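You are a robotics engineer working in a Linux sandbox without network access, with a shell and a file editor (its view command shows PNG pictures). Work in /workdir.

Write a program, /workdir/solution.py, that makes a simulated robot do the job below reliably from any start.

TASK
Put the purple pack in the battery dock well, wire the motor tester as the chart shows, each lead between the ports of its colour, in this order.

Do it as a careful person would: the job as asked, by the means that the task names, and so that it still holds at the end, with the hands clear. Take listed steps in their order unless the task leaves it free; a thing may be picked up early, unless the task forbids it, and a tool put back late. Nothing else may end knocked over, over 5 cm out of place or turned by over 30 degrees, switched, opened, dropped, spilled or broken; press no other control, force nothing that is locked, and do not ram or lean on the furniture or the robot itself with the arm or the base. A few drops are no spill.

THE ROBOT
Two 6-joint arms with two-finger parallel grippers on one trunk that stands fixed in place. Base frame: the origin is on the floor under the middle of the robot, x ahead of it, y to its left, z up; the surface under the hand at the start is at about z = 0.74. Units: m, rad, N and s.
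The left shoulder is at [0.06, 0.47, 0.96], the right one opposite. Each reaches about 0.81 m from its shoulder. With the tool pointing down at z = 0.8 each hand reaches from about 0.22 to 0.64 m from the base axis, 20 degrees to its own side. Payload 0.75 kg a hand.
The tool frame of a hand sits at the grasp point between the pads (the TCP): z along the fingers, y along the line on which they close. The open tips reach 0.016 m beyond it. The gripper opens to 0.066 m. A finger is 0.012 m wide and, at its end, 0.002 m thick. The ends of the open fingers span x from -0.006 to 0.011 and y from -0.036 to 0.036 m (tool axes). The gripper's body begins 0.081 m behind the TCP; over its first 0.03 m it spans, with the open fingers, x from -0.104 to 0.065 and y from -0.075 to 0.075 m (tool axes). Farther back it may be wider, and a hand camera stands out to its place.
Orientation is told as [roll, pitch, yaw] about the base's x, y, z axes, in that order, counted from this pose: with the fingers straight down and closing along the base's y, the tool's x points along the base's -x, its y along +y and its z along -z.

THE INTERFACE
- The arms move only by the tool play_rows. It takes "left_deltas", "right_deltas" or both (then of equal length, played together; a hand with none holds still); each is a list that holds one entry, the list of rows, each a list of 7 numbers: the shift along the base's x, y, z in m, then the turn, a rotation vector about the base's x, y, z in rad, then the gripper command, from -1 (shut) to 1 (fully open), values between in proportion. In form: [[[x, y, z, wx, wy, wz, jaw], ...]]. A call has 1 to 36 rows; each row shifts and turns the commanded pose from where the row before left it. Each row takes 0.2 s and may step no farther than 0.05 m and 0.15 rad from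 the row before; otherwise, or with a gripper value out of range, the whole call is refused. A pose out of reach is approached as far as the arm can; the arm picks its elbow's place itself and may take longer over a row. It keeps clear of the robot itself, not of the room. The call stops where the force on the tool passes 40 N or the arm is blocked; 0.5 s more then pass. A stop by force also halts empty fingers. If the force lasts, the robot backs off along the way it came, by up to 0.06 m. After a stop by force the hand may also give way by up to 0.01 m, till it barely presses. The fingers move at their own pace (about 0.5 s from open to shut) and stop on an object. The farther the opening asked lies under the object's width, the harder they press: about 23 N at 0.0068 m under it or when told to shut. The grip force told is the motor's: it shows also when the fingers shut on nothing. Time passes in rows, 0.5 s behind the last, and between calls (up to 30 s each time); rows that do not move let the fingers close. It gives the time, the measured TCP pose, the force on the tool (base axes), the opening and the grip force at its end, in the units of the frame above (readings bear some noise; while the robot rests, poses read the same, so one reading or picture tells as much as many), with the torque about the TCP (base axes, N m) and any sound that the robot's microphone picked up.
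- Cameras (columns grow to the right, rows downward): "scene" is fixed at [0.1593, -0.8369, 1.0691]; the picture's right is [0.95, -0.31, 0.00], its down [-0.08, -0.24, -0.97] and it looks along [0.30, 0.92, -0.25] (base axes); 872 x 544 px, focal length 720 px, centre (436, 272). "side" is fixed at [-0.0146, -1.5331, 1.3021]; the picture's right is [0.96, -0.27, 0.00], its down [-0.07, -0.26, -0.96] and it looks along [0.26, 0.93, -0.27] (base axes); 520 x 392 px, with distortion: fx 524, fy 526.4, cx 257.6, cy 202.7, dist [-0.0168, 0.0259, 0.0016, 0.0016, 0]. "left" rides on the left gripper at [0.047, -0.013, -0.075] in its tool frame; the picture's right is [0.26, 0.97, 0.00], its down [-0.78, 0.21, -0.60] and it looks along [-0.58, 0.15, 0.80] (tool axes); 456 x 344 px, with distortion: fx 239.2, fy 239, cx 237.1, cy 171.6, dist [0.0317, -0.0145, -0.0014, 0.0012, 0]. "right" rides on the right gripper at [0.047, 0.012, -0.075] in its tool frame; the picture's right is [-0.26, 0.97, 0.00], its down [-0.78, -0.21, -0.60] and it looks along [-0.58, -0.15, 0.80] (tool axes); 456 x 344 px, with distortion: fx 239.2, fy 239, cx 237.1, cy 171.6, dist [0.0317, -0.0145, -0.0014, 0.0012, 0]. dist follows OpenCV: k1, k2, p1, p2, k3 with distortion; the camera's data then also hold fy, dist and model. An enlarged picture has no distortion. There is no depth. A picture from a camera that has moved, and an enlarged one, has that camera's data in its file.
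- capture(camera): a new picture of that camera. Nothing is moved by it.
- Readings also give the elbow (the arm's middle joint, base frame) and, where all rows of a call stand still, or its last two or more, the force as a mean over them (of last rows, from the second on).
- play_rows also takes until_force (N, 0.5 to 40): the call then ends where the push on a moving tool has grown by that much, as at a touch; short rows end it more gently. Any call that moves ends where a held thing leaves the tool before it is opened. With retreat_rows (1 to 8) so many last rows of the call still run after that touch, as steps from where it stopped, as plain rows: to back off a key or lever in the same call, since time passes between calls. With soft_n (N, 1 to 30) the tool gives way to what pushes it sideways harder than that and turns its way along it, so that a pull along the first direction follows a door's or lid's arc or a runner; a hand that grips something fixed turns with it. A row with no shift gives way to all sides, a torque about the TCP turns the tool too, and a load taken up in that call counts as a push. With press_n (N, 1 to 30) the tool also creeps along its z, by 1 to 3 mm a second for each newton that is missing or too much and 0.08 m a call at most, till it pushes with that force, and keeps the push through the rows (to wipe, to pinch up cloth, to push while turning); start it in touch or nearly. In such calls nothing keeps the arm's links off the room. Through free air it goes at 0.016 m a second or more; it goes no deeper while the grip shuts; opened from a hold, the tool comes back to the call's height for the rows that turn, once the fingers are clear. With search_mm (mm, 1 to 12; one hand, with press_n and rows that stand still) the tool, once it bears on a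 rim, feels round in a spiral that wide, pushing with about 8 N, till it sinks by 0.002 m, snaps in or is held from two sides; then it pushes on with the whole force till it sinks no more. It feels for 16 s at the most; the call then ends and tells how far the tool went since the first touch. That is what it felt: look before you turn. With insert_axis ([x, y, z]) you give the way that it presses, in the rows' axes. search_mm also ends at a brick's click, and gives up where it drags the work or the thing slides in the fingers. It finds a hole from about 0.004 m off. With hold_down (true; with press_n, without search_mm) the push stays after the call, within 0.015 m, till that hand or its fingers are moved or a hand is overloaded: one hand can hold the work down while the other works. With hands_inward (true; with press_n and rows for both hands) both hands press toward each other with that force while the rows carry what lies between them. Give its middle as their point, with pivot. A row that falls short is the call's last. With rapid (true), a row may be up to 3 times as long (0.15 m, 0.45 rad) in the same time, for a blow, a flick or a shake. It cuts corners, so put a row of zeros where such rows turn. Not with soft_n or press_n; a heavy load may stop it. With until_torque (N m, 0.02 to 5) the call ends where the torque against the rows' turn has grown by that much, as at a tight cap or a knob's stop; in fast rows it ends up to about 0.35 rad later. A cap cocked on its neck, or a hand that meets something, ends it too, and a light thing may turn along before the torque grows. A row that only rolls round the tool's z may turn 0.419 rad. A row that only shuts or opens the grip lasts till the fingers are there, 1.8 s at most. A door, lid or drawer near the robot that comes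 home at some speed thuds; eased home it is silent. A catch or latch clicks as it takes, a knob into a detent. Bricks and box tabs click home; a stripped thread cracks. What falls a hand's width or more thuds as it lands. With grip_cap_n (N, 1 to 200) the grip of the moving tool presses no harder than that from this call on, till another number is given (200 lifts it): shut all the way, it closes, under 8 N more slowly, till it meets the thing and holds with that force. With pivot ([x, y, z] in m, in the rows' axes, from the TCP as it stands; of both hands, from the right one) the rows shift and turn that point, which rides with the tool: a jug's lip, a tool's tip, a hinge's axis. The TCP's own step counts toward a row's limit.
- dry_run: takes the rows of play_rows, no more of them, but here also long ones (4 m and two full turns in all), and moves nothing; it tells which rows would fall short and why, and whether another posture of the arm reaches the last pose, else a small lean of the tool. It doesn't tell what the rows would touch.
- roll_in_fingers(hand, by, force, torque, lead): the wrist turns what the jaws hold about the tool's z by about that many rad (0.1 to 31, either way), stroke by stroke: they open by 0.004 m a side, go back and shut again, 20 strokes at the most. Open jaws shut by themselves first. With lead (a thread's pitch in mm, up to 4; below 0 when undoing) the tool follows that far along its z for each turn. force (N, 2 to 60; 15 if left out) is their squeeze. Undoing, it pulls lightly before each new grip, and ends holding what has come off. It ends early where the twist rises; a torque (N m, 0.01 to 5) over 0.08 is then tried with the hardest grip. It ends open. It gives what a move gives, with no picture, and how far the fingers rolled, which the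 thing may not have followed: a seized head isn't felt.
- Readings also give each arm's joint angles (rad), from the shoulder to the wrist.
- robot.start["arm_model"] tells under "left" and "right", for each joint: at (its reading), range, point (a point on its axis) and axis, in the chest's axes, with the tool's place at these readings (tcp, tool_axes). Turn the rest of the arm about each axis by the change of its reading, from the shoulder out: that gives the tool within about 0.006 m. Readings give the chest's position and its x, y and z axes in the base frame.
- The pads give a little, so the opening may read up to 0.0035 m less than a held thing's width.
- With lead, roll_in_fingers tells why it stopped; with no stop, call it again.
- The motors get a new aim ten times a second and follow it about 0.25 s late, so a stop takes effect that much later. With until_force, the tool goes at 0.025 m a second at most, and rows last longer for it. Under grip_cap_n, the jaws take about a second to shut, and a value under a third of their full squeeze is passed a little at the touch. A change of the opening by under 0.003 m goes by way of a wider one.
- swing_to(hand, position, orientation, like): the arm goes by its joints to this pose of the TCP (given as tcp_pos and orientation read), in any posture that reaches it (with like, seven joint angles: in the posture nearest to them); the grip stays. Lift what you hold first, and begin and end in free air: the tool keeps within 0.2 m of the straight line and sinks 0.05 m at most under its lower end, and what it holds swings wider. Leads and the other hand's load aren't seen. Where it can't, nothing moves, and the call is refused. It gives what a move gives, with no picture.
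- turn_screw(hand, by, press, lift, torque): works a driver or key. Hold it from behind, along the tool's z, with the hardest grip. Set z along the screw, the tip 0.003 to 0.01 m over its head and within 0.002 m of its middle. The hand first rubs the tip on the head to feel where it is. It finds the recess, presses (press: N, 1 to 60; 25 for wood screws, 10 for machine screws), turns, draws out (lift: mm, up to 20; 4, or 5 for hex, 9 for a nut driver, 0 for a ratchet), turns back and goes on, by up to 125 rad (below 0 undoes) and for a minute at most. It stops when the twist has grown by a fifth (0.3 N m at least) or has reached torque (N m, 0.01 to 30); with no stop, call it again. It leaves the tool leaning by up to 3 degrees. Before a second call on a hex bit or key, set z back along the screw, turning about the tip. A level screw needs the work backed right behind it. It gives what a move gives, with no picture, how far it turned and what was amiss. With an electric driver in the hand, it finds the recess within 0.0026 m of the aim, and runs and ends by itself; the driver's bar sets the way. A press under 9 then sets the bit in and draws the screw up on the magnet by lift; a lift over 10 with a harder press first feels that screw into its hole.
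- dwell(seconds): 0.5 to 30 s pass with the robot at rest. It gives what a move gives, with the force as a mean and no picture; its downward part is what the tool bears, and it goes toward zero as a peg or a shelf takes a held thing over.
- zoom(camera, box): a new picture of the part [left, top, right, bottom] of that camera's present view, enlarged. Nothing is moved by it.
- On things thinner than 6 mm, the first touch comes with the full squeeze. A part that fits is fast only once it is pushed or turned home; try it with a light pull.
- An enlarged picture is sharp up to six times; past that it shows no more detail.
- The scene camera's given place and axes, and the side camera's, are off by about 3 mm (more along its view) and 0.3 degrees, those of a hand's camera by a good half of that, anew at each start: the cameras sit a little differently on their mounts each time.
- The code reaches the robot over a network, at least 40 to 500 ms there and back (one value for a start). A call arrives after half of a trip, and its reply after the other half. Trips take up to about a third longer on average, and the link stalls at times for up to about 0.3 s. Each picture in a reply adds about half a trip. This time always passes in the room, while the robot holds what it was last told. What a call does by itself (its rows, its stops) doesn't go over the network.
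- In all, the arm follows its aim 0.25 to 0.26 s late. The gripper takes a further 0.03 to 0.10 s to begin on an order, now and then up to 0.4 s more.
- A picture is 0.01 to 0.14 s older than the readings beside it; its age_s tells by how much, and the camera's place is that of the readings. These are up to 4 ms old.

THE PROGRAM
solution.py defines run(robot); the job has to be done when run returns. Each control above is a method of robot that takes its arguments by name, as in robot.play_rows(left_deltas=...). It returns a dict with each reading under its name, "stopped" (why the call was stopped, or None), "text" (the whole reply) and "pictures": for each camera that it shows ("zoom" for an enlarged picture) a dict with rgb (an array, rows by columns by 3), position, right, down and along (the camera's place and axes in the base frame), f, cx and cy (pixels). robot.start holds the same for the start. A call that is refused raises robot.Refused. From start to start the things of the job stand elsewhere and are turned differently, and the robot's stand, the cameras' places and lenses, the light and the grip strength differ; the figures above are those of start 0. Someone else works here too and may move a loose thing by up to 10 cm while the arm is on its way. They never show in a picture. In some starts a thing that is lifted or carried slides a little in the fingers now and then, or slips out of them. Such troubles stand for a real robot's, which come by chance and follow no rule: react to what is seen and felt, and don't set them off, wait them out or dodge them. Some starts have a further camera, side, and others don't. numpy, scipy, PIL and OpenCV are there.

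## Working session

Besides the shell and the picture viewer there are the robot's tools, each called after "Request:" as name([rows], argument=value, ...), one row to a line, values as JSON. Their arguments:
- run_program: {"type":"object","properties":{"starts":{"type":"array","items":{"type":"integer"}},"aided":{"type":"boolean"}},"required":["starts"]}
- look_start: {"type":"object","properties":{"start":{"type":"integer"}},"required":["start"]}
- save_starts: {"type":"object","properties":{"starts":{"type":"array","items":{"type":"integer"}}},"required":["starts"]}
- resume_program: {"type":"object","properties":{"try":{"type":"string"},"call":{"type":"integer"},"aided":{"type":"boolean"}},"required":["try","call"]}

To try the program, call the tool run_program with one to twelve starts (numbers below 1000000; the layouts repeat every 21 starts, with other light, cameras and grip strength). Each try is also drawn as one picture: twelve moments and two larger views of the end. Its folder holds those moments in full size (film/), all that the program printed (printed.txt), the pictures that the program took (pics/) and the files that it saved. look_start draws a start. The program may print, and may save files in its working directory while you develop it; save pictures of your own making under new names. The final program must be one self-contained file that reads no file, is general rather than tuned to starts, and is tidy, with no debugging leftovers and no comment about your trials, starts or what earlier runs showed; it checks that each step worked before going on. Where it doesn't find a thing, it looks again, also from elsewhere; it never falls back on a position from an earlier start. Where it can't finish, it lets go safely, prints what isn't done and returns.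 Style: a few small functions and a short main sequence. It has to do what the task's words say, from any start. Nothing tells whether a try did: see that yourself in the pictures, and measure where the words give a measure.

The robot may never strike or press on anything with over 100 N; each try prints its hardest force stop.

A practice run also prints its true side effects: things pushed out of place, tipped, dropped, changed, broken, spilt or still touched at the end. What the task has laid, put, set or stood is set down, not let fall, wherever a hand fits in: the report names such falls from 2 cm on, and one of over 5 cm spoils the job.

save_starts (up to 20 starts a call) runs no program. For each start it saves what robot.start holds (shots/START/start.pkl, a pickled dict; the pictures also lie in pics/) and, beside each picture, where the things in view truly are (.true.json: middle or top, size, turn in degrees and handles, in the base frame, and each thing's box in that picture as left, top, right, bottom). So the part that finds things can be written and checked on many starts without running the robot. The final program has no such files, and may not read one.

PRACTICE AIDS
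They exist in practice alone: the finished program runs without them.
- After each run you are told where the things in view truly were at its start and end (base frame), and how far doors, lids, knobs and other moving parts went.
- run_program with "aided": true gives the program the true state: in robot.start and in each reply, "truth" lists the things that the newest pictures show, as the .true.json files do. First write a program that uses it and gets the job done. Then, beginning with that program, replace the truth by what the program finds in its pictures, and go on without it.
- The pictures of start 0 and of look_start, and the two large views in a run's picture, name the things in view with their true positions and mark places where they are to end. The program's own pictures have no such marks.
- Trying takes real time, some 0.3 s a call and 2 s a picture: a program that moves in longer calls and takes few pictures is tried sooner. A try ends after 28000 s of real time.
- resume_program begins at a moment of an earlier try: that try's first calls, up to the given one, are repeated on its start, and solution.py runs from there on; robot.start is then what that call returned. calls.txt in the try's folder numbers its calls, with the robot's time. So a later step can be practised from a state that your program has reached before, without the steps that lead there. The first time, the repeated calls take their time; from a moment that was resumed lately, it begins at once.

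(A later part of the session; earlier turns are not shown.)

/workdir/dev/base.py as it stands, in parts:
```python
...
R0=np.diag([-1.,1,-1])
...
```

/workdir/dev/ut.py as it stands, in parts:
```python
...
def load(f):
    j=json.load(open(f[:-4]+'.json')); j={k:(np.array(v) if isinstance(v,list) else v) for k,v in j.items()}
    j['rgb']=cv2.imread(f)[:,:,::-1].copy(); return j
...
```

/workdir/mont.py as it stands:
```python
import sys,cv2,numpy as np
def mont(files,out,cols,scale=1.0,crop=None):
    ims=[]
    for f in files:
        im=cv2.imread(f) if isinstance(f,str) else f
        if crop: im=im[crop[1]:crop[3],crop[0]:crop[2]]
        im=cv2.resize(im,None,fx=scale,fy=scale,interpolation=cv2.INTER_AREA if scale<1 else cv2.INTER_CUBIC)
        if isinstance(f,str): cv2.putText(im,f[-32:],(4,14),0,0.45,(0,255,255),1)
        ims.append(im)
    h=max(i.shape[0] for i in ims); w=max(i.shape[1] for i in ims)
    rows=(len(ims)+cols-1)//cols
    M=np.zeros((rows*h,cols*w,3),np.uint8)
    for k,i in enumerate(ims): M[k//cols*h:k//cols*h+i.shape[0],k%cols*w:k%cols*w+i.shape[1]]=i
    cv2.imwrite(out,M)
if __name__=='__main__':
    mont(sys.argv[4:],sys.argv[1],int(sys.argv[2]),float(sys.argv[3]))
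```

View /workdir/v/a.png

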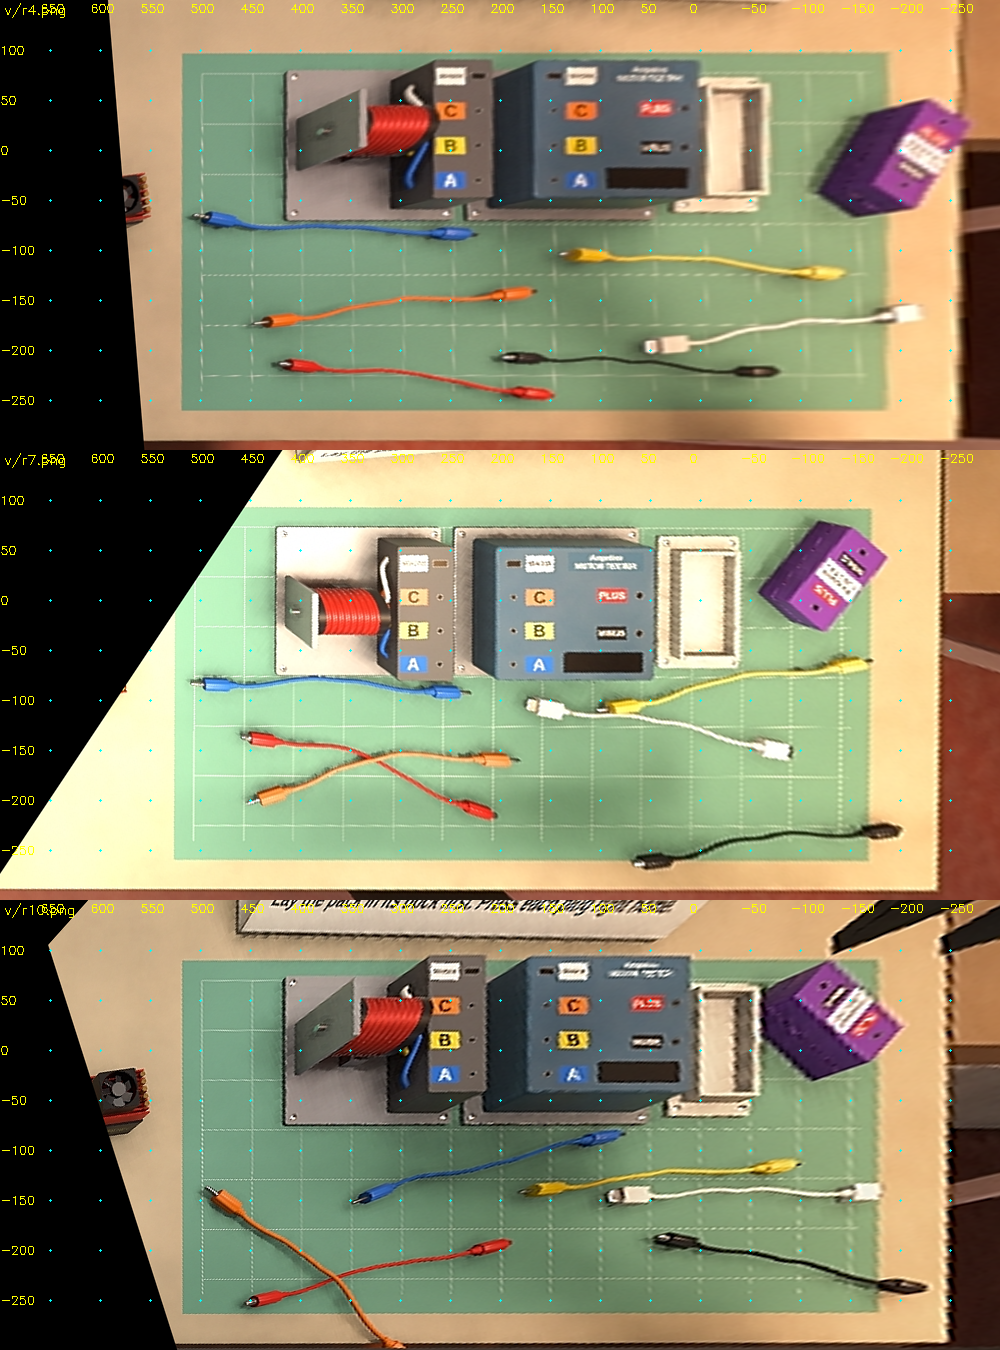

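```bash
cd /workdir; cat > dev/loc.py <<'E'
import numpy as np, cv2
from scipy.spatial.transform import Rotation as Rot
def rv(v): return Rot.from_rotvec(v).as_matrix()
def vr(R): return Rot.from_matrix(R).as_rotvec()
COL=dict(mat=(100,135,105),table=(195,160,118),tester=(78,93,102),motor=(103,91,83),blue=(46,92,170),yellow=(237,195,39),orange=(243,118,35),white=(250,240,220),red=(205,40,30),black=(32,26,22),plate=(160,145,135),dock=(224,195,162),ring=(165,152,140))
G=dict(top=34,gx=-27,gy=2,mx0=-262,mx1=93,my0=-178,my1=522,mz=0,tx=63,ty0=78,ty1=229,oy0=268,oy1=322,pt=211.3,pm=281.2,pp=91.3,lt=186.4,lm=306.2,lp=117.5,lw=26,lh=15,pw=28,ph=13,pitch=32,ppx=18,dx0=-56,dx1=-36.3,dy0=87.5,dy1=163,
  px=74.5,py0=66,py1=241,qy0=256,qy1=419,kx=65.5,ky=40.5,pz=4,x0=0,rs=2.2,rb=3.2,ux=2.6,uy=6.4,kx0=0)
def model(g):
    """rows: point(3), direction(3), colour step(3) (to the left of direction minus right), ridge flag, group"""
    rows=[]
    def seg(a,b,left,right,pitch,group,ridge=0,n=None):
        a,b=np.array(a,float),np.array(b,float); L=np.linalg.norm(b-a); n=n or max(1,int(L/pitch))
        e=np.log(np.add(COL[left],25.)/np.add(COL[right],25.))
        for t in (np.arange(n)+.5)/n: rows.append([*(a+(b-a)*t),*((b-a)/L),*e,ridge,group])
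    def box(x0,x1,y0,y1,z,inner,outer,n,group,cut=1.5):
        c=np.array([(x0,y0,z),(x1,y0,z),(x1,y1,z),(x0,y1,z)],float)
        for k in range(4):
            a,b=c[k],c[(k+1)%4]; d=(b-a)/np.linalg.norm(b-a)
            seg(a+cut*d,b-cut*d,inner,outer,0,group,n=n[k%2])
    def disc(x,y,z,r,inner,outer,group):
        for a in np.arange(8)*np.pi/4:
            c=np.array([x+r*np.cos(a),y+r*np.sin(a),z]); d=np.array([-np.sin(a),np.cos(a),0])*.1
            seg(c-d,c+d,inner,outer,0,group,n=1)
    for i in range(-4,3): seg((g['gx']+50*i,-155,g['mz']),(g['gx']+50*i,500,g['mz']),'white','mat',0,0,1,n=80)
    for j in range(-3,11): seg((-240,g['gy']+50*j,g['mz']),(70,g['gy']+50*j,g['mz']),'white','mat',0,0,1,n=40)
    box(g['mx0'],g['mx1'],g['my0'],g['my1'],g['mz'],'mat','table',(24,48),1)
    z=g['top']; x0=g['x0']
    for k,c in enumerate(('blue','yellow','orange','white')):
        x=x0+(k-1.5)*g['pitch']
        for y,p,o in((g['lt'],g['pt'],'tester'),(g['lm'],g['pm'],'motor')):
            box(x-g['lh']/2,x+g['lh']/2,y-g['lw']/2,y+g['lw']/2,z,c,o,(4,6),2)
            if k<3: disc(x,p,z,g['rs'],'black','ring',3)
            else: box(x-g['ux'],x+g['ux'],p-g['uy'],p+g['uy'],z,'black','ring',(1,3),3,.5)
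    for s,c in((1,'red'),(-1,'black')):
        x=x0+s*g['ppx']; box(x-g['ph']/2,x+g['ph']/2,g['lp']-g['pw']/2,g['lp']+g['pw']/2,z,c,'tester',(4,6),2); disc(x,g['pp'],z,g['rb'],'black','ring',3)
    box(g['dx0'],g['dx1'],g['dy0'],g['dy1'],z,'black','tester',(4,14),4)
    box(g['kx0']-g['kx'],g['kx0']+g['kx'],-g['ky'],g['ky'],g['pz'],'dock','mat',(20,12),5,3)
    M=np.array(rows); M[:,:3]/=1000
    return M
SOLIDS=np.array([(-63,63,78,229,0,33.5),(-63,63,268,322,0,33.5),(-75,75,66,241,0,3.5),(-75,75,256,419,0,3.5),(-66,66,-41,41,0,3.5),(-54,54,-29,29,0,16),(-25,25,322,405,0,48)])/1000
def hidden(P,C):
    d=C-P; d[np.abs(d)<1e-9]=1e-9; out=np.zeros(len(P),bool)
    for b in SOLIDS:
        t=np.stack([(b[0::2]-P)/d,(b[1::2]-P)/d]); t0,t1=t.min(0).max(1),t.max(0).min(1)
        out|=(t1>np.maximum(t0,1e-4))&(t0<1)
    return out
class View:
    def __init__(s,pic,origin=(0,0,0)):
        s.rgb=pic['rgb']; s.f=pic['f']; s.c=np.array([pic['cx'],pic['cy']])-0.5
        s.p=np.array(pic['position'])-origin; s.R=Rot.from_matrix(np.array([pic['right'],pic['down'],pic['along']]).T).as_matrix()
        s.log=cv2.GaussianBlur(np.log(s.rgb.astype(np.float32)+25),(0,0),0.8)
    def px(s,P):
        q=(P-s.p)@s.R; return s.c+s.f*q[...,:2]/np.maximum(q[...,2:],1e-4)
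    def inside(s,P,m=0):
        u=s.px(P); return ((P-s.p)@s.R[:,2]>0.01)&(u>m).all(-1)&(u<np.array(s.rgb.shape[1::-1])-1-m).all(-1)
    def moved(s,d,pose=None):
        p,R=pose or (s.p,s.R); s.p,s.R=p+d[:3],rv(d[3:])@R
def sample(im,uv):
    uv=uv.astype(np.float32); return cv2.remap(im,uv[...,0],uv[...,1],cv2.INTER_LINEAR,borderMode=cv2.BORDER_REPLICATE)
def profiles(v,M,reach):
    idx=np.flatnonzero(v.inside(M[:,:3],2)); idx=idx[~hidden(M[idx,:3],v.p)]; M=M[idx]
    P,D=M[:,:3],M[:,3:6]; u=v.px(P); t=v.px(P+D*1e-4)-u; t/=np.linalg.norm(t,axis=1)[:,None]
    n=np.c_[-t[:,1],t[:,0]]; left=v.px(P+np.cross([0,0,1],D)*1e-4)-u; k=(n*left).sum(1); n*=np.sign(k)[:,None]; k=np.abs(k)*10
    s=np.arange(-reach-4,reach+5)
    L=sum(sample(v.log,u[:,None]+n[:,None]*s[:,None]+a*t[:,None]) for a in(-1.5,0,1.5))/3
    at=lambda o: L[:,4+o:L.shape[1]-4+o]
    e=M[:,None,6:9]; ne=np.linalg.norm(e,axis=2)
    d=at(1)-at(-1); along=(d*e).sum(2)/ne; wide=at(2)-at(-2); cos=(wide*e).sum(2)/ne/(np.linalg.norm(wide,axis=2)+1e-6)
    step=np.tanh(2.5*along/ne)*np.clip(cos,0,1)**4
    w=np.clip(np.round(k*0.5+1.8),2,4).astype(int)[:,None,None]
    a,b=np.choose(w-2,[at(2),at(3),at(4)]),np.choose(w-2,[at(-2),at(-3),at(-4)])
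    green=np.minimum(a[...,1]-a[...,0],b[...,1]-b[...,0])>0.0
    ridge=np.tanh(12*((at(0)-(a+b)/2)[...,0]-np.abs(a-b)[...,0]*.35))*green
    isr=M[:,9:10]>0
    r=np.clip(np.where(isr,ridge,step),0,1); raw=np.where(isr,(at(0)-(a+b)/2)[...,0],along)
    q=(P-v.p)@v.R; g=(np.c_[n*v.f,-(n*(u-v.c)).sum(1)]/q[:,2:])@v.R.T
    J=-np.c_[g,np.cross(P-v.p,g)]
    return idx,u,n,r,raw,J,k
def peaks(r,raw,reach):
    s=np.arange(-reach,reach+1); top=np.zeros_like(r); top[:,1:-1]=r[:,1:-1]*(raw[:,1:-1]>=raw[:,2:])*(raw[:,1:-1]>=raw[:,:-2])
    j=np.clip((top/(1+(s/reach)**2)).argmax(1),1,2*reach-1); i=np.arange(len(r))
    a,b,c=raw[i,j-1],raw[i,j],raw[i,j+1]
    return s[j]+np.clip(.5*(a-c)/np.minimum(a-2*b+c,-1e-6),-.5,.5),top[i,j]
def polish(v,M,prior,info,reaches=(6,4,3,3)):
    for reach in reaches:
        idx,u,n,r,raw,J,k=profiles(v,M,reach); off,w0=peaks(r,raw,reach)
        e=np.r_[v.p-prior[0],vr(v.R@prior[1].T)]; d=np.zeros(6)
        for c in (reach/2,reach/4,0.6):
            w=w0/(1+((off-J@d)/c)**2)**2; H=(J.T*w)@J+info
            d=np.linalg.solve(H,J.T@(w*off)-info@e)
        v.moved(d)
    v.match=(idx,u+n*off[:,None],n,w); v.cov=np.linalg.inv(H)
    return w.sum()-e@info@e/2,len(idx)
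def locate(v,M,cov,tries=3):
    rng=np.random.default_rng(0); prior=(v.p,v.R); info=np.linalg.inv(cov); A=np.linalg.cholesky(cov)
    idx,u,n,r,raw,J,k=profiles(v,M,4)
    if len(idx)<20: return 0,0
    reach=int(np.clip(3*np.median(np.linalg.norm(J@A,axis=1)),6,90))
    idx,u,n,r,raw,J,k=profiles(v,M,reach)
    r=r*np.where(M[idx,9:10]>0,1,2); pick=rng.permutation(len(r))[:500]; r,J=r[pick],J[pick]
    def score(Z,blur):
        rb=cv2.GaussianBlur(r.astype(np.float32),(2*int(3*blur)+1,1),blur); rb=np.pad(rb-rb.mean(1)[:,None],((0,0),(1,1)))
        j=np.clip(np.rint(Z@(J@A).T).astype(int)+reach+1,0,2*reach+2)
        return rb[np.arange(len(r)),j].sum(1)*blur-(Z*Z).sum(1)/2
    Z=rng.normal(size=(4000,6))*1.2; blur=max(reach/14,1.); sc=score(Z,blur); Z=Z[np.argsort(-sc)[:24]]; spread=.35
    for it in range(6):
        C=Z[:,None]+rng.normal(size=(len(Z),60,6))*spread; C[:,0]=Z; blur=max(blur*.8,1.); spread*=.7
        sc=score(C.reshape(-1,6),blur).reshape(len(Z),-1); Z=C[np.arange(len(Z)),sc.argmax(1)]; sc=sc.max(1)
    best=None; seen=[]
    for z in Z[np.argsort(-sc)]:
        if any(np.abs(J@A@(z-y)).mean()<3 for y in seen): continue
        seen.append(z); v.moved(A@z,prior); q=polish(v,M,prior,info)
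        if best is None or q[0]>best[0][0]: best=(q,v.p,v.R,v.cov,v.match)
        if len(seen)>=tries: break
    _,v.p,v.R,v.cov,v.match=best
    return best[0]
def overlay(v,M,scale=1):
    im=cv2.resize(v.rgb[:,:,::-1],None,fx=scale,fy=scale,interpolation=cv2.INTER_CUBIC); idx,q,n,w=v.match
    for a,ww in zip(v.px(M[idx,:3]),w): cv2.circle(im,tuple(int(round(x)) for x in (a+.5)*scale-.5),1,(0,255,0) if ww>.25 else (0,0,255),-1)
    return im
E
cat >> dev/ut.py <<'E'
def runlog(d):
    log=pickle.load(open(d+'/log.pkl','rb')); files=[f for f in sorted(glob.glob(d+'/pics/*.png'),key=lambda f:int(os.path.basename(f).split('_')[0])) if '/000_' not in f]
    pics=[]; last=log[0]; k=0
    for e in log[1:]:
        if 'left_tcp_pos' in e: last=e
        if e['call'] in('zoom','capture'):
            pics.append(dict(file=files[k],cam=e['kw']['camera'],n=e['n'],r=last,e=e)); k+=1
    return log,pics
E
cat > /tmp/a.py <<'E'
import sys,time; sys.path.insert(0,'/workdir/dev')
from ut import *
from loc import *
M=model(G); print(len(M))
res={}
for d,o in(('runs/003_start12',(0.542,-0.102,0.74)),('runs/003_start8',(0.542,-0.002,0.74))):
    log,pics=runlog(d); ims=[]
    for p in pics:
        v=View(load(p['file']),o); p0,R0=v.p,v.R; t=time.time()
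        cov=np.diag(np.r_[[.004]*3,[.006]*3]**2) if p['cam']=='scene' else np.diag(np.r_[[.008]*3,[.045]*3]**2)
        q=locate(v,M,cov,6)
        print(p['n'],p['cam'],'%.0f/%d'%q,((v.p-p0)*1000).round(1),np.degrees(vr(R0.T@v.R)).round(1),'%.2f'%(time.time()-t))
        if q[1]:
            im=cv2.resize(overlay(v,M),(456,347)); cv2.putText(im,str(p['n']),(2,14),0,.5,(0,255,255),1); ims.append(im)
    mont(ims[:24],'v/%s.png'%d[-2:],6,0.7)
E
python3 /tmp/a.py | head -50
```

```text
1644
3 scene 529/1094 [-2.8  0.4  2.4] [-0.2 -0.1  0.1] 0.52
4 scene 89/217 [-0.5 -3.2  3.7] [-0.3  0.1 -0.1] 0.30
5 scene 90/227 [-1.4 -3.5  2.7] [-0.3  0.1 -0. ] 0.16
6 scene 82/195 [-3.  -1.3  1. ] [-0.2 -0.1 -0. ] 0.14
8 left 146/603 [-2.3  2.2 -1. ] [ 0.5  0.7 -1.4] 0.34
10 left 307/886 [-2.   2.8 -1.5] [-0.3  0.1 -1.4] 0.35
12 left 276/774 [-1.1  2.5 -1.7] [-0.6  0.5 -1.3] 0.34
14 left 229/720 [-0.5  1.6 -1.6] [-0.7  1.1 -1. ] 0.43
16 left 56/154 [-0.2  1.6 -1.7] [-0.6  1.2 -1.2] 0.13
18 left 242/704 [-2.2  1.6 -1.8] [-0.4 -0.  -1.2] 0.34
20 left 153/616 [-1.1  3.6 -2.2] [-0.1  1.9 -0.7] 0.28
22 left 328/960 [-1.3  2.4 -1.9] [-0.8  0.7 -1.1] 0.42
24 left 182/522 [-0.7  3.4 -1.9] [-0.8  0.3 -0.9] 0.42
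26 left 242/860 [-2.1  2.2 -1.9] [-0.6  0.4 -1.3] 0.36
28 left 207/624 [-0.3  4.  -2.3] [ 0.3  2.  -0.6] 0.26
30 left 234/886 [-1.5  2.4 -1.9] [-0.6  0.6 -1.4] 0.31
32 left 192/629 [-2.2  1.4 -2.4] [-0.8  0.4 -1.3] 0.31
34 left 232/762 [-1.1  2.  -1.2] [-0.4  0.6 -1.5] 0.28
36 left 71/192 [ 1.5  2.3 -1.3] [-0.6  1.5 -0.8] 0.14
38 left 183/435 [-1.5  0.  -0.6] [ 0.1  0.7 -1.5] 0.22
40 left 245/824 [-1.6  1.8 -2.1] [-0.8  0.4 -1.1] 0.29
42 left 194/521 [-0.3  2.4 -1.3] [-0.6  1.6 -0.9] 0.25
44 left 174/515 [ 0.7  4.2 -2.6] [ 0.2  1.9 -0.6] 0.28
46 left 186/516 [-2.9  1.8 -1.1] [-0.3 -0.1 -1.5] 0.29
48 left 163/559 [-0.6  2.3 -0.9] [-0.4  1.2 -1.3] 0.28
50 left 119/455 [-2.5  2.7 -3.1] [ 1.   1.2 -0.6] 0.31
53 right 198/630 [-1.9  1.5 -2.2] [-0.3  0.2 -1.7] 0.26
55 right 74/197 [-3.6  5.3 -0. ] [-0.   1.7 -0.7] 0.10
57 right 205/576 [-0.7  1.2 -0.1] [-0.6 -0.6 -1.8] 0.30
59 right 189/511 [-3.2  3.1 -2.4] [-1.7 -0.8 -0.7] 0.25
61 right 293/779 [-0.6  1.4 -1.7] [ 0.4 -0.5 -1.6] 0.28
63 right 154/516 [-2.9  3.  -1.3] [-1.3  1.1 -0.8] 0.26
65 right 70/154 [-2.3  2.9 -2.1] [-0.9  1.6 -1. ] 0.08
67 right 146/350 [-2.2  3.2 -1.4] [-1.5  0.4 -1.1] 0.25
69 right 175/462 [-2.6  2.4 -1.5] [-1.3 -1.2 -0.8] 0.26
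71 right 197/476 [-1.4  2.  -1.8] [ 0.3 -0.4 -1.7] 0.29
73 right 229/796 [-2.9  3.  -1.5] [-0.6  1.5 -1.1] 0.29
75 right 212/1014 [-1.9  1.4 -1. ] [-0.2  0.4 -1.9] 0.37
77 right 171/550 [-2.5  2.7 -1.9] [-1.4  0.1 -1.3] 0.33
79 right 148/364 [-1.8  3.2 -0.8] [-1.5  0.4 -1.1] 0.19
81 right 113/475 [-2.5  3.3 -1.2] [-0.7  0.8 -1.6] 0.25
83 right 91/383 [-3.9  4.8 -0.9] [-0.4  1.5 -1.1] 0.26
85 right 148/713 [-0.9  1.3 -0.9] [ 0.1 -0.3 -1.9] 0.42
87 right 18/58 [-3.6  6.1 -0.7] [ 0.   1.6 -0.6] 0.07
89 right 223/732 [-1.7  2.2 -1.9] [-1.   0.1 -1.6] 0.31
91 right 204/672 [-1.8  1.7 -0.3] [-0.1 -1.2 -1.8] 0.30
93 right 160/572 [-2.3  2.8 -1.5] [-1.3  0.1 -1.5] 0.34
95 right 111/312 [-3.7  5.  -0.4] [-0.2  1.7 -0.7] 0.15
3 scene 425/1033 [-0.   3.8 -0.9] [0.1 0.  0.3] 0.29
```

View /workdir/v/12.png

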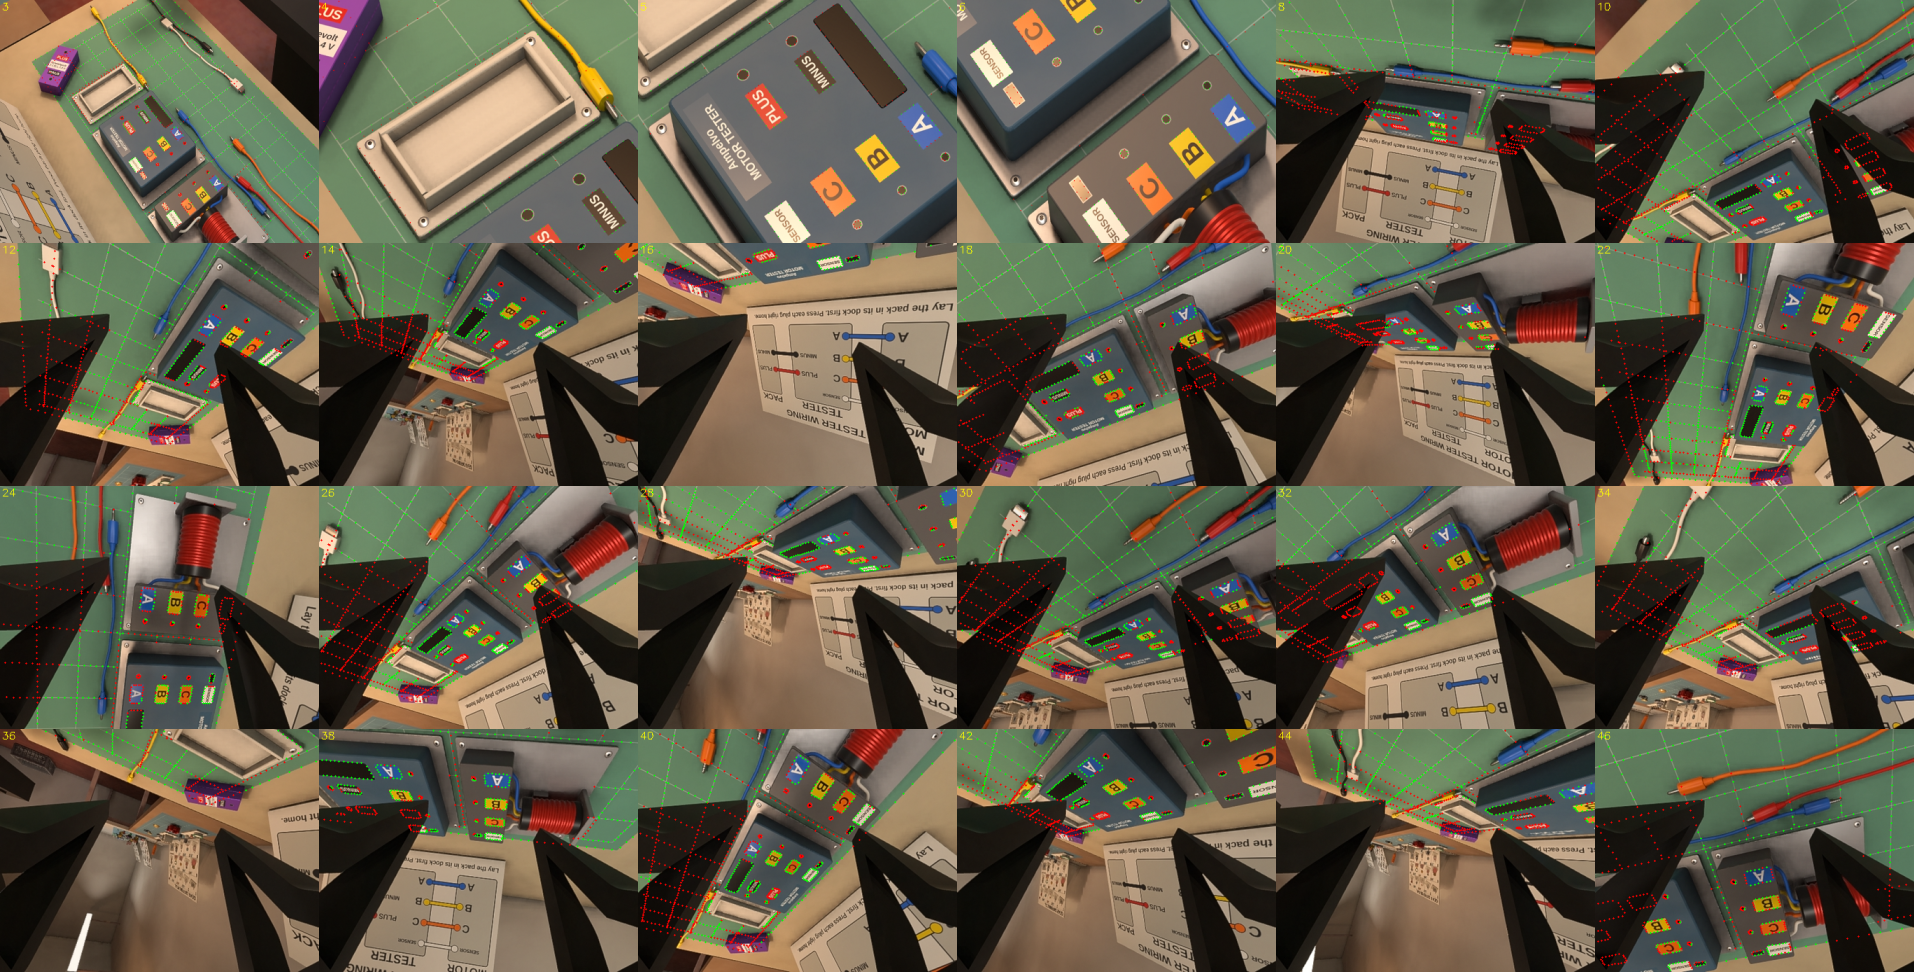

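```bash
cd /workdir; cat > dev/ba.py <<'E'
import sys,time; sys.path.insert(0,'/workdir/dev')
from ut import *
from loc import *
g=dict(G); views=[]
runs=[('runs/003_start12',(0.542,-0.102,0.74)),('runs/003_start8',(0.542,-0.002,0.74))]
M=model(g)
for d,o in runs:
    log,pics=runlog(d)
    for p in pics:
        v=View(load(p['file']),o); v.prior=(v.p,v.R)
        v.c0=np.diag(np.r_[[.004]*3,[.006]*3]**2) if p['cam']=='scene' else np.diag(np.r_[[.008]*3,[.045]*3]**2)
        q=locate(v,M,v.c0,6); v.pic=p; v.run=d; v.o=o
        if q[0]>40: views.append(v)
keys=[k for k in g if k not in('mz','gx','gy','tx','ty0','ty1','oy0','oy1','px','py0','py1','qy0','qy1')]
for it in range(3):
    M=model(g); dM=[]
    for k in keys:
        h=dict(g); h[k]+=.01; dM.append((model(h)[:,:3]-M[:,:3])/.01)
    H=np.eye(len(keys))*.01; b=np.zeros(len(keys)); res=[]
    for v in views:
        polish(v,M,v.prior,np.linalg.inv(v.c0),(4,3)); idx,q,n,w=v.match; P=M[idx,:3]
        r=((q-v.px(P))*n).sum(1); Jg=np.array([((v.px(P+d[idx]*.01)-v.px(P))*n).sum(1)/.01 for d in dM]).T
        pose=(v.p,v.R); u0=v.px(P); Jc=[]
        for e in np.eye(6): v.moved(e*1e-6,pose); Jc.append(((v.px(P)-u0)*n).sum(1)/1e-6)
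        v.p,v.R=pose; Jc=np.array(Jc).T
        Hc=np.linalg.inv((Jc.T*w)@Jc+np.linalg.inv(v.c0)*.05); B=(Jg.T*w)@Jc
        H+=(Jg.T*w)@Jg-B@Hc@B.T; b+=Jg.T@(w*r); res.append(np.sqrt((w*r*r).sum()/w.sum()))
    d=np.linalg.solve(H,b)
    for k,x in zip(keys,d): g[k]+=x
    print(np.mean(res),{k:round(float(g[k]),2) for k in keys})
pickle.dump([dict(run=v.run,o=v.o,cam=v.pic['cam'],r=v.pic['r'],n=v.pic['n'],p=v.p,R=v.R,prior=v.prior,cov=v.cov) for v in views],open('dev/views.pkl','wb'))
for v in views[50:]: print(v.pic['n'],v.pic['cam'],((v.p-v.prior[0])*1000).round(1),np.degrees(vr(v.prior[1].T@v.R)).round(1),(np.sqrt(np.diag(v.cov))*1000).round(1)) if v.pic['n']%3==0 else 0
E
python3 dev/ba.py
```

```text
0.19821274948827727 {'top': 33.94, 'mx0': -261.67, 'mx1': 93.05, 'my0': -177.59, 'my1': 521.93, 'pt': 211.68, 'pm': 281.66, 'pp': 91.57, 'lt': 186.85, 'lm': 306.81, 'lp': 117.81, 'lw': 26.13, 'lh': 15.14, 'pw': 28.05, 'ph': 12.95, 'pitch': 31.99, 'ppx': 17.99, 'dx0': -55.74, 'dx1': -36.06, 'dy0': 87.93, 'dy1': 163.77, 'kx': 65.85, 'ky': 40.17, 'pz': 3.63, 'x0': 0.19, 'rs': 2.14, 'rb': 3.13, 'ux': 2.58, 'uy': 6.42, 'kx0': 0.18}
0.1678721398849643 {'top': 33.94, 'mx0': -261.61, 'mx1': 93.07, 'my0': -177.54, 'my1': 521.86, 'pt': 211.85, 'pm': 281.87, 'pp': 91.68, 'lt': 187.03, 'lm': 307.07, 'lp': 117.95, 'lw': 26.17, 'lh': 15.18, 'pw': 28.09, 'ph': 12.93, 'pitch': 31.99, 'ppx': 18.0, 'dx0': -55.68, 'dx1': -35.98, 'dy0': 88.06, 'dy1': 164.01, 'kx': 65.94, 'ky': 40.06, 'pz': 3.52, 'x0': 0.24, 'rs': 2.1, 'rb': 3.09, 'ux': 2.57, 'uy': 6.42, 'kx0': 0.2}
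0.1620733627493675 {'top': 33.95, 'mx0': -261.6, 'mx1': 93.08, 'my0': -177.52, 'my1': 521.81, 'pt': 211.93, 'pm': 281.96, 'pp': 91.73, 'lt': 187.13, 'lm': 307.19, 'lp': 118.02, 'lw': 26.19, 'lh': 15.2, 'pw': 28.11, 'ph': 12.93, 'pitch': 32.0, 'ppx': 17.99, 'dx0': -55.64, 'dx1': -35.94, 'dy0': 88.11, 'dy1': 164.1, 'kx': 65.96, 'ky': 40.01, 'pz': 3.47, 'x0': 0.26, 'rs': 2.06, 'rb': 3.06, 'ux': 2.55, 'uy': 6.4, 'kx0': 0.2}
6 scene [0.5 3.2 1.1] [0.  0.1 0.2] [0.8 0.9 1.1 1.1 0.9 0.8]
12 left [7.  0.9 2. ] [-0.5 -1.7 -3.7] [0.4 0.2 0.4 1.5 2.2 1.6]
18 left [5.5 4.2 3.7] [ 0.1 -2.2 -3.5] [0.5 0.2 0.5 1.6 2.2 1. ]
24 left [ 6.8 11.3  5.7] [ 0.6 -2.9 -2.4] [0.4 0.3 0.3 1.2 1.7 0.9]
30 left [6.4 3.7 7.3] [ 2.3 -1.7 -3. ] [0.4 0.2 0.3 1.3 1.8 0.8]
42 left [7.9 1.8 2.9] [-2.3 -1.4 -3.2] [1.5 1.  1.4 4.2 2.  4.6]
57 right [-0.4 -4.   2. ] [-0.3  0.8 -1.4] [0.6 0.3 0.5 1.4 1.7 1.3]
63 right [ 1.  -2.5  4. ] [-0.2  0.7 -1.5] [0.4 0.2 0.3 0.8 1.4 0.6]
69 right [-5.2 -2.4  0.5] [ 0.1  1.1 -1.1] [0.6 0.6 0.6 1.5 3.  2.8]
75 right [-3.9 -1.7  2.4] [-0.4  1.1 -1.2] [0.6 0.7 0.6 2.2 3.4 2.5]
81 right [ 0.1 -4.   1.4] [ 0.1  0.7 -1.5] [0.6 0.3 0.4 1.2 1.4 1.1]
87 right [-0.3 -3.4  2.9] [-0.2  0.8 -1.4] [0.3 0.2 0.2 0.9 1.2 0.8]
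93 right [-3.9 -3.1  2.1] [-0.1  1.2 -1. ] [0.6 0.5 0.6 1.3 2.  1.6]
```

```bash
cd /workdir; sed -i 's/^G=dict(top=34.*/G=dict(top=34,gx=-27.27,gy=2.05,mx0=-261.9,mx1=92.8,my0=-177.6,my1=521.9,mz=0,tx=63,ty0=78,ty1=229,oy0=268,oy1=322,pt=212,pm=282,pp=92,lt=187.1,lm=307.2,lp=118.05,lw=26.2,lh=15.2,pw=28.1,ph=13,pitch=32,ppx=18,dx0=-55.9,dx1=-36.1,dy0=88.1,dy1=164.1,/; s/kx=65.5,ky=40.5,pz=4,x0=0,rs=2.2,rb=3.2,ux=2.6,uy=6.4/kx=66,ky=40,pz=3.4,x0=0,rs=2.05,rb=3.05,ux=2.55,uy=6.4/' dev/loc.py; python3 dev/ba.py | sed -n 3p; cat > /tmp/a.py <<'E'
import sys,time; sys.path.insert(0,'/workdir/dev')
from ut import *
from loc import rv,vr
V=pickle.load(open('dev/views.pkl','rb'))
def chain(m,q):
    R=np.eye(3); t=np.array([0,0,.96]); out=[]
    for k in (0,1,3,4,5,6):
        a=np.array(m['axis'][k]); a/=np.linalg.norm(a); p=np.array(m['point'][k]); out.append((R@p+t,R@a))
        Q=rv(a*(q[k]-m['at'][k])); t=t+R@(p-Q@p); R=R@Q
    return out,R@m['tcp']+t,R@np.array(m['tool_axes']).T
for run in sorted({v['run'] for v in V}):
    log=pickle.load(open(run+'/log.pkl','rb'))
    for h in('left','right'):
        m=log[0]['arm_model'][h]; A=[];b=[];W=[];E=[]
        for v in V:
            if v['run']!=run or v['cam']!=h: continue
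            q=v['r'][h+'_joint angles']; ch,tcp,Rt=chain(m,q); c=v['prior'][0]+v['o']
            E.append(tcp-v['r'][h+'_tcp_pos'])
            J=np.array([np.r_[np.cross(a,c-p),a] for p,a in ch]).T
            mid=[(ch[2][0],.6),(ch[4][0],.9),((ch[4][0]+tcp)/2,.7)]
            tau=[sum(np.cross(x-p,[0,0,-9.8*w])@a for x,w in mid[{0:0,1:0,2:1}.get(k,2):]) for k,(p,a) in enumerate(ch)]
            Rc=v['prior'][1]; Z=np.zeros((3,3))
            A.append(np.hstack([J,(J*tau)[:,1:5],np.block([[Rc,Z],[Z,Rc]]),np.eye(6)[:,:3]])); b.append(np.r_[v['p']-v['prior'][0],vr(v['R']@Rc.T)]); W.append(np.linalg.inv(v['cov']+np.diag([.0005]*3+[.002]*3)**2))
        for name,sig in(('full',[.03]*6+[.003,.003,.02,.02]+[.002]*3+[.003]*3+[.001]*3),('nosag',[.03]*6+[1e-6]*4+[.002]*3+[.003]*3+[.001]*3)):
            H=np.diag(1/np.array(sig)**2)+sum(a.T@w@a for a,w in zip(A,W)); x=np.linalg.solve(H,sum(a.T@w@y for a,w,y in zip(A,W,b)))
            res=np.array([y-a@x for a,y in zip(A,b)])
            print(run,h,name,'q',np.degrees(x[:6]).round(2),'sag',(x[6:10]*1000).round(1),'cam',(x[10:16]*1000).round(1),(x[16:]*1000).round(1),'rms',(res.std(0)*1000).round(1))
        print('fk err',(np.std(E,0)*1000).round(2),(np.mean(E,0)*1000).round(2))
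        # lag in joint space
        last=None;out=[]
        for e in log[1:]:
            if e['call']=='play_rows' and h+'_deltas' in e['kw']:
                q=np.array(e[h+'_joint angles']); ch,tcp,Rt=chain(m,q); J=np.array([np.r_[np.cross(a,tcp-p),a] for p,a in ch]).T
                Rr=Rot.from_euler('xyz',e[h+'_orientation']).as_matrix()@np.diag([-1.,1,-1])
                d=np.linalg.solve(J,np.r_[e['cmd'][h][0]-e[h+'_tcp_pos'],vr(e['cmd'][h][1]@Rr.T)])
                if last is not None: out.append(((d*1000).round(0).astype(int),np.sign(q-last)[[0,1,3,4,5,6]].astype(int),((e['cmd'][h][0]-e[h+'_tcp_pos'])*1000).round(1)))
                last=q
        if 'start12' in run and h=='left':
            for o in out[:16]: print(*o)
E
python3 /tmp/a.py
```

```text
0.1533806007842725 {'top': 33.92, 'mx0': -261.87, 'mx1': 92.8, 'my0': -177.46, 'my1': 521.9, 'pt': 212.1, 'pm': 282.07, 'pp': 92.07, 'lt': 187.27, 'lm': 307.35, 'lp': 118.22, 'lw': 26.19, 'lh': 15.21, 'pw': 28.0, 'ph': 12.93, 'pitch': 32.0, 'ppx': 17.99, 'dx0': -55.87, 'dx1': -36.14, 'dy0': 88.26, 'dy1': 164.22, 'kx': 65.93, 'ky': 40.01, 'pz': 3.26, 'x0': -0.0, 'rs': 1.88, 'rb': 2.99, 'ux': 2.5, 'uy': 6.33, 'kx0': -0.04}
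runs/003_start12 left full q [-0.37 -0.34  0.67  0.82 -0.84  0.64] sag [ 0.2 -0.4  1.6  0.3] cam [ 1.2 -1.8  0.2  1.5  1.5  0.8] [-1.4  0.2  1. ] rms [0.3 0.2 0.2 1.  0.9 0.7]
runs/003_start12 left nosag q [-0.37 -0.2   0.54  0.82 -0.85  0.63] sag [ 0.  0.  0. -0.] cam [ 1.2 -1.6  0.2  1.5  1.5  0.8] [-1.5  0.3  1. ] rms [0.3 0.2 0.2 1.  0.9 0.8]
fk err [0.21 0.32 0.33] [-0.07 -0.09 -0.01]
[  5  12 -21  -3   2   7] [ 1  1 -1 -1 -1  1] [ 2.  -6.5  0.7]
[  2   7 -12 -15   0   2] [-1  1 -1  1  1 -1] [ 3.6 -0.9 -0.2]
[  2  -3  -3 -19 -16   4] [-1  1 -1  1 -1 -1] [ 4.6 -1.3  2.3]
[  7 -29  20  -8 -31   9] [-1 -1  1  1 -1 -1] [ 0.5 -1.1  9.5]
[   8    4    0 -115  -10  116] [ 1 -1  1 -1 -1  1] [ 0.5 -1.  -0.9]
[  5   8 -24 -11  16   6] [ 1  1 -1 -1  1  1] [ 1.2 -1.7  2.4]
[  1 -12   5  27 -23 -14] [-1 -1  1  1 -1 -1] [3.1 2.5 3.9]
[  9  -1   0 -29 -18   9] [ 1  1 -1 -1  1  1] [ 3.7 -1.4  0.8]
[ 10  -7  13 -30 -20  10] [ 1  1 -1 -1  1  0] [ 2.3 -1.3  1.8]
[ -2 -27  20 -12 -24  16] [-1 -1  1  1 -1  1] [2.  2.2 7. ]
[ -1   4   9  55 -14 -48] [-1 -1  1  1 -1 -1] [ 1.6  3.5 -3.8]
[  8   6  -9 -25  -5  28] [ 1  1 -1 -1  1  1] [ 2.4 -2.  -0.5]
[  0  -2  -6 -13  -8  -1] [-1  1 -1 -1  1 -1] [4.2 0.6 2.5]
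[  5 -19  13 -22 -13  25] [ 1 -1  1 -1 -1  1] [0.8 0.8 5.5]
[  0  -6  -8  -3 -15  -6] [-1  1 -1  1 -1 -1] [ 5.  -1.3  6.9]
[ -4 -15   3 -15   7  13] [-1 -1  1 -1 -1  1] [1.3 3.9 6. ]
runs/003_start12 right full q [ 0.5  -0.1   0.04 -1.61 -0.69  0.21] sag [ 0.2  0.1  1.8 -0.8] cam [-0.2 -1.4 -0.5 -0.1 -1.8 -1.3] [-1.3  1.4  0. ] rms [0.3 0.3 0.3 1.1 0.7 1.1]
runs/003_start12 right nosag q [ 0.5   0.04 -0.02 -1.61 -0.69  0.21] sag [ 0.  0.  0. -0.] cam [-0.3 -1.4 -0.5 -0.1 -1.8 -1.2] [-1.5  1.3  0.2] rms [0.3 0.3 0.3 1.1 0.7 1.1]
fk err [0.2  0.26 0.36] [-0.02  0.11  0.11]
runs/003_start8 left full q [-0.79  0.78 -0.94  1.35  4.06  0.5 ] sag [-0.1 -0.8  1.7 -6.2] cam [ 0.7 -0.8 -2.5  3.8 -0.4 -0.3] [7.4 2.  0.3] rms [0.7 1.5 0.6 3.7 4.  2.2]
runs/003_start8 left nosag q [-0.81  0.6  -0.99  1.3   4.12  0.49] sag [-0. -0.  0. -0.] cam [ 0.8 -0.9 -2.3  3.5 -0.8 -0.6] [7.7 1.7 0.1] rms [0.7 1.4 0.6 3.6 4.2 2.3]
fk err [0.26 0.23 0.36] [-0.05  0.07 -0.08]
runs/003_start8 right full q [ 0.1  -0.24  0.15 -0.18 -0.26 -1.35] sag [ 0.  -0.2  2.3  1.4] cam [-0.4  0.  -4.2 -0.9  0.  -0.3] [-0.8  0.4 -0.2] rms [0.3 0.3 0.3 0.8 1.  0.8]
runs/003_start8 right nosag q [ 0.09 -0.22  0.09 -0.18 -0.26 -1.35] sag [ 0. -0.  0.  0.] cam [-0.4  0.1 -4.3 -0.5  0.  -0.3] [-0.9  0.3 -0.4] rms [0.3 0.3 0.3 0.9 1.  0.8]
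fk err [0.36 0.3  0.26] [0.01 0.1  0.08]
```

```bash
cd /workdir; cat >> /tmp/a.py <<'E'
print('----')
for v in V:
    if v['run']=='runs/003_start8' and v['cam']=='left': print(v['n'],np.round(v['r']['left_joint angles'],2),((v['p']-v['prior'][0])*1000).round(1),np.degrees(vr(v['prior'][1].T@v['R'])).round(1))
E
python3 /tmp/a.py | sed -n '/^----/,$p'; python3 - <<'E'
import pickle
log=pickle.load(open('/workdir/runs/003_start8/log.pkl','rb'))
for e in log:
    if 'reach' in e['text']: print(e['n'],[l for l in e['text'].split('\n') if 'reach' in l or 'joint angles' in l])
E
```

```text
----
8 [ 0.81  0.49  0.    1.8   1.29  0.1  -1.33] [ 6.1 -0.2  0.2] [ 0.7 -1.6 -3.8]
10 [ 0.82  0.5   0.    1.8   1.26  0.07 -1.26] [ 5.1  2.2 -1.4] [ 2.  -0.9 -3.6]
12 [ 0.41  0.6   0.    1.69  1.28  0.63 -1.7 ] [6.8 1.1 2. ] [-0.5 -1.8 -3.8]
14 [ 0.77  0.78  0.    1.13  0.82  1.26 -1.43] [ 8. 10.  3.] [ 0.  -2.2 -3.1]
16 [ 0.39  0.8   0.    1.25  0.86  1.46 -1.95] [7.9 6.5 3.1] [-1.9 -2.1 -2.7]
18 [ 0.24  0.29  0.    1.96  0.64  1.11 -1.43] [5.2 4.2 3.7] [ 0.1 -2.2 -3.4]
20 [ 0.72  0.6   0.    1.68  1.55  0.55 -1.94] [7.  1.2 2.6] [-1.4 -1.4 -3.6]
22 [ 0.62  0.86  0.    1.06  0.76  1.65 -1.86] [9.6 9.3 3.4] [-1.6 -2.4 -2.6]
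24 [ 0.52  1.1   0.    0.53  0.12  2.07 -1.35] [ 6.7 11.3  5.6] [ 0.6 -2.9 -2.4]
26 [ 0.3   0.28  0.    2.31  1.74  0.66 -2.45] [11.3 -2.4  2.8] [-3.2 -0.8 -2.9]
28 [ 0.3   0.56  0.    1.75  1.22  0.94 -2.07] [7.8 1.6 2.6] [-2.2 -1.6 -3.1]
30 [ 0.28  0.4   0.    1.99  0.63  1.09 -0.82] [6.2 3.8 7.3] [ 2.3 -1.7 -3. ]
32 [ 0.9   0.56  0.    1.76  1.52  0.32 -1.69] [6.6 1.6 2.3] [-0.  -1.5 -3.9]
38 [ 0.44  0.59  0.    1.46  0.79  1.35 -1.25] [6.5 7.8 4.8] [ 0.7 -2.3 -3. ]
40 [ 0.5   0.43  0.    1.77  0.93  1.02 -1.25] [5.9 5.3 4. ] [ 0.8 -2.1 -3.4]
42 [ 0.55  0.51  0.    1.82  1.41  0.81 -2.13] [7.5 1.7 3. ] [-2.3 -1.3 -3.1]
44 [ 0.54  0.76  0.    1.23  0.66  1.8  -0.85] [10.8 10.4  8.4] [ 2.2 -2.3 -2.2]
46 [ 0.21  0.45  0.    2.07  1.42  0.88 -2.18] [ 9.5 -0.7  3.5] [-2.5 -1.5 -3.1]
50 [ 0.77  1.12  0.    0.38  0.79  1.89 -1.31] [ 8.3 18.7  2.4] [ 1.5 -2.4 -2.1]
9 ['left_joint angles: [0.822, 0.496, 0.0, 1.801, 1.257, 0.07, -1.265]', "left hand out of reach, approached as far as the arm can: row 1 (row 1: the arm can't take that pose from this posture; short by 0.007 m and 0.105 rad)", 'right_joint angles: [0.56, -0.426, 0.0, 2.162, 0.002, 1.417, 0.553]']
23 ['left_joint angles: [0.522, 1.101, 0.0, 0.532, 0.119, 2.066, -1.346]', 'left hand out of reach, approached as far as the arm can: row 8 (row 8: joint 5 at its end (1 is at the shoulder); short by 0.011 m and 0.07 rad)', 'right_joint angles: [0.559, -0.428, 0.0, 2.166, 0.002, 1.417, 0.552]']
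33 ['left_joint angles: [0.812, 0.574, 0.0, 1.847, 2.915, 0.25, -3.053]', 'left hand out of reach, approached as far as the arm can: row 4 (row 4: joint 6 at its end (1 is at the shoulder); short by 0.008 m and 0.052 rad)', 'right_joint angles: [0.559, -0.429, 0.0, 2.168, 0.002, 1.417, 0.552]']
47 ['left_joint angles: [0.846, 1.162, 0.0, 0.459, 0.695, 2.025, -1.105]', 'left hand out of reach, approached as far as the arm can: row 10 (row 10: joint 2 at its end (1 is at the shoulder); short by 0.003 m and 0.017 rad)', 'right_joint angles: [0.559, -0.431, 0.0, 2.168, 0.002, 1.417, 0.552]']
49 ['left_joint angles: [0.766, 1.122, 0.0, 0.384, 0.792, 1.888, -1.309]', 'left hand out of reach, approached as far as the arm can: row 4 (row 4: joint 2 at its end (1 is at the shoulder); short by 0.021 m and 0.122 rad)', 'right_joint angles: [0.559, -0.431, 0.0, 2.168, 0.002, 1.417, 0.552]']
94 ['left_joint angles: [-0.26, -0.639, 0.0, 2.649, 0.66, 1.873, -0.904]', 'right_joint angles: [0.717, 0.445, 0.0, 1.948, -3.005, 0.11, 3.056]', 'right hand out of reach, approached as far as the arm can: row 6 (row 6: joint 6 at its end (1 is at the shoulder); short by 0.028 m and 0.017 rad)']
96 ['left_joint angles: [-0.26, -0.639, 0.0, 2.649, 0.66, 1.873, -0.904]', 'right_joint angles: [0.73, 0.37, 0.0, 1.998, -2.424, 0.052, 2.517]', "right hand out of reach, approached as far as the arm can: row 1 (row 1: the arm can't take that pose from this posture; short by 0.006 m and 0.017 rad)"]
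```

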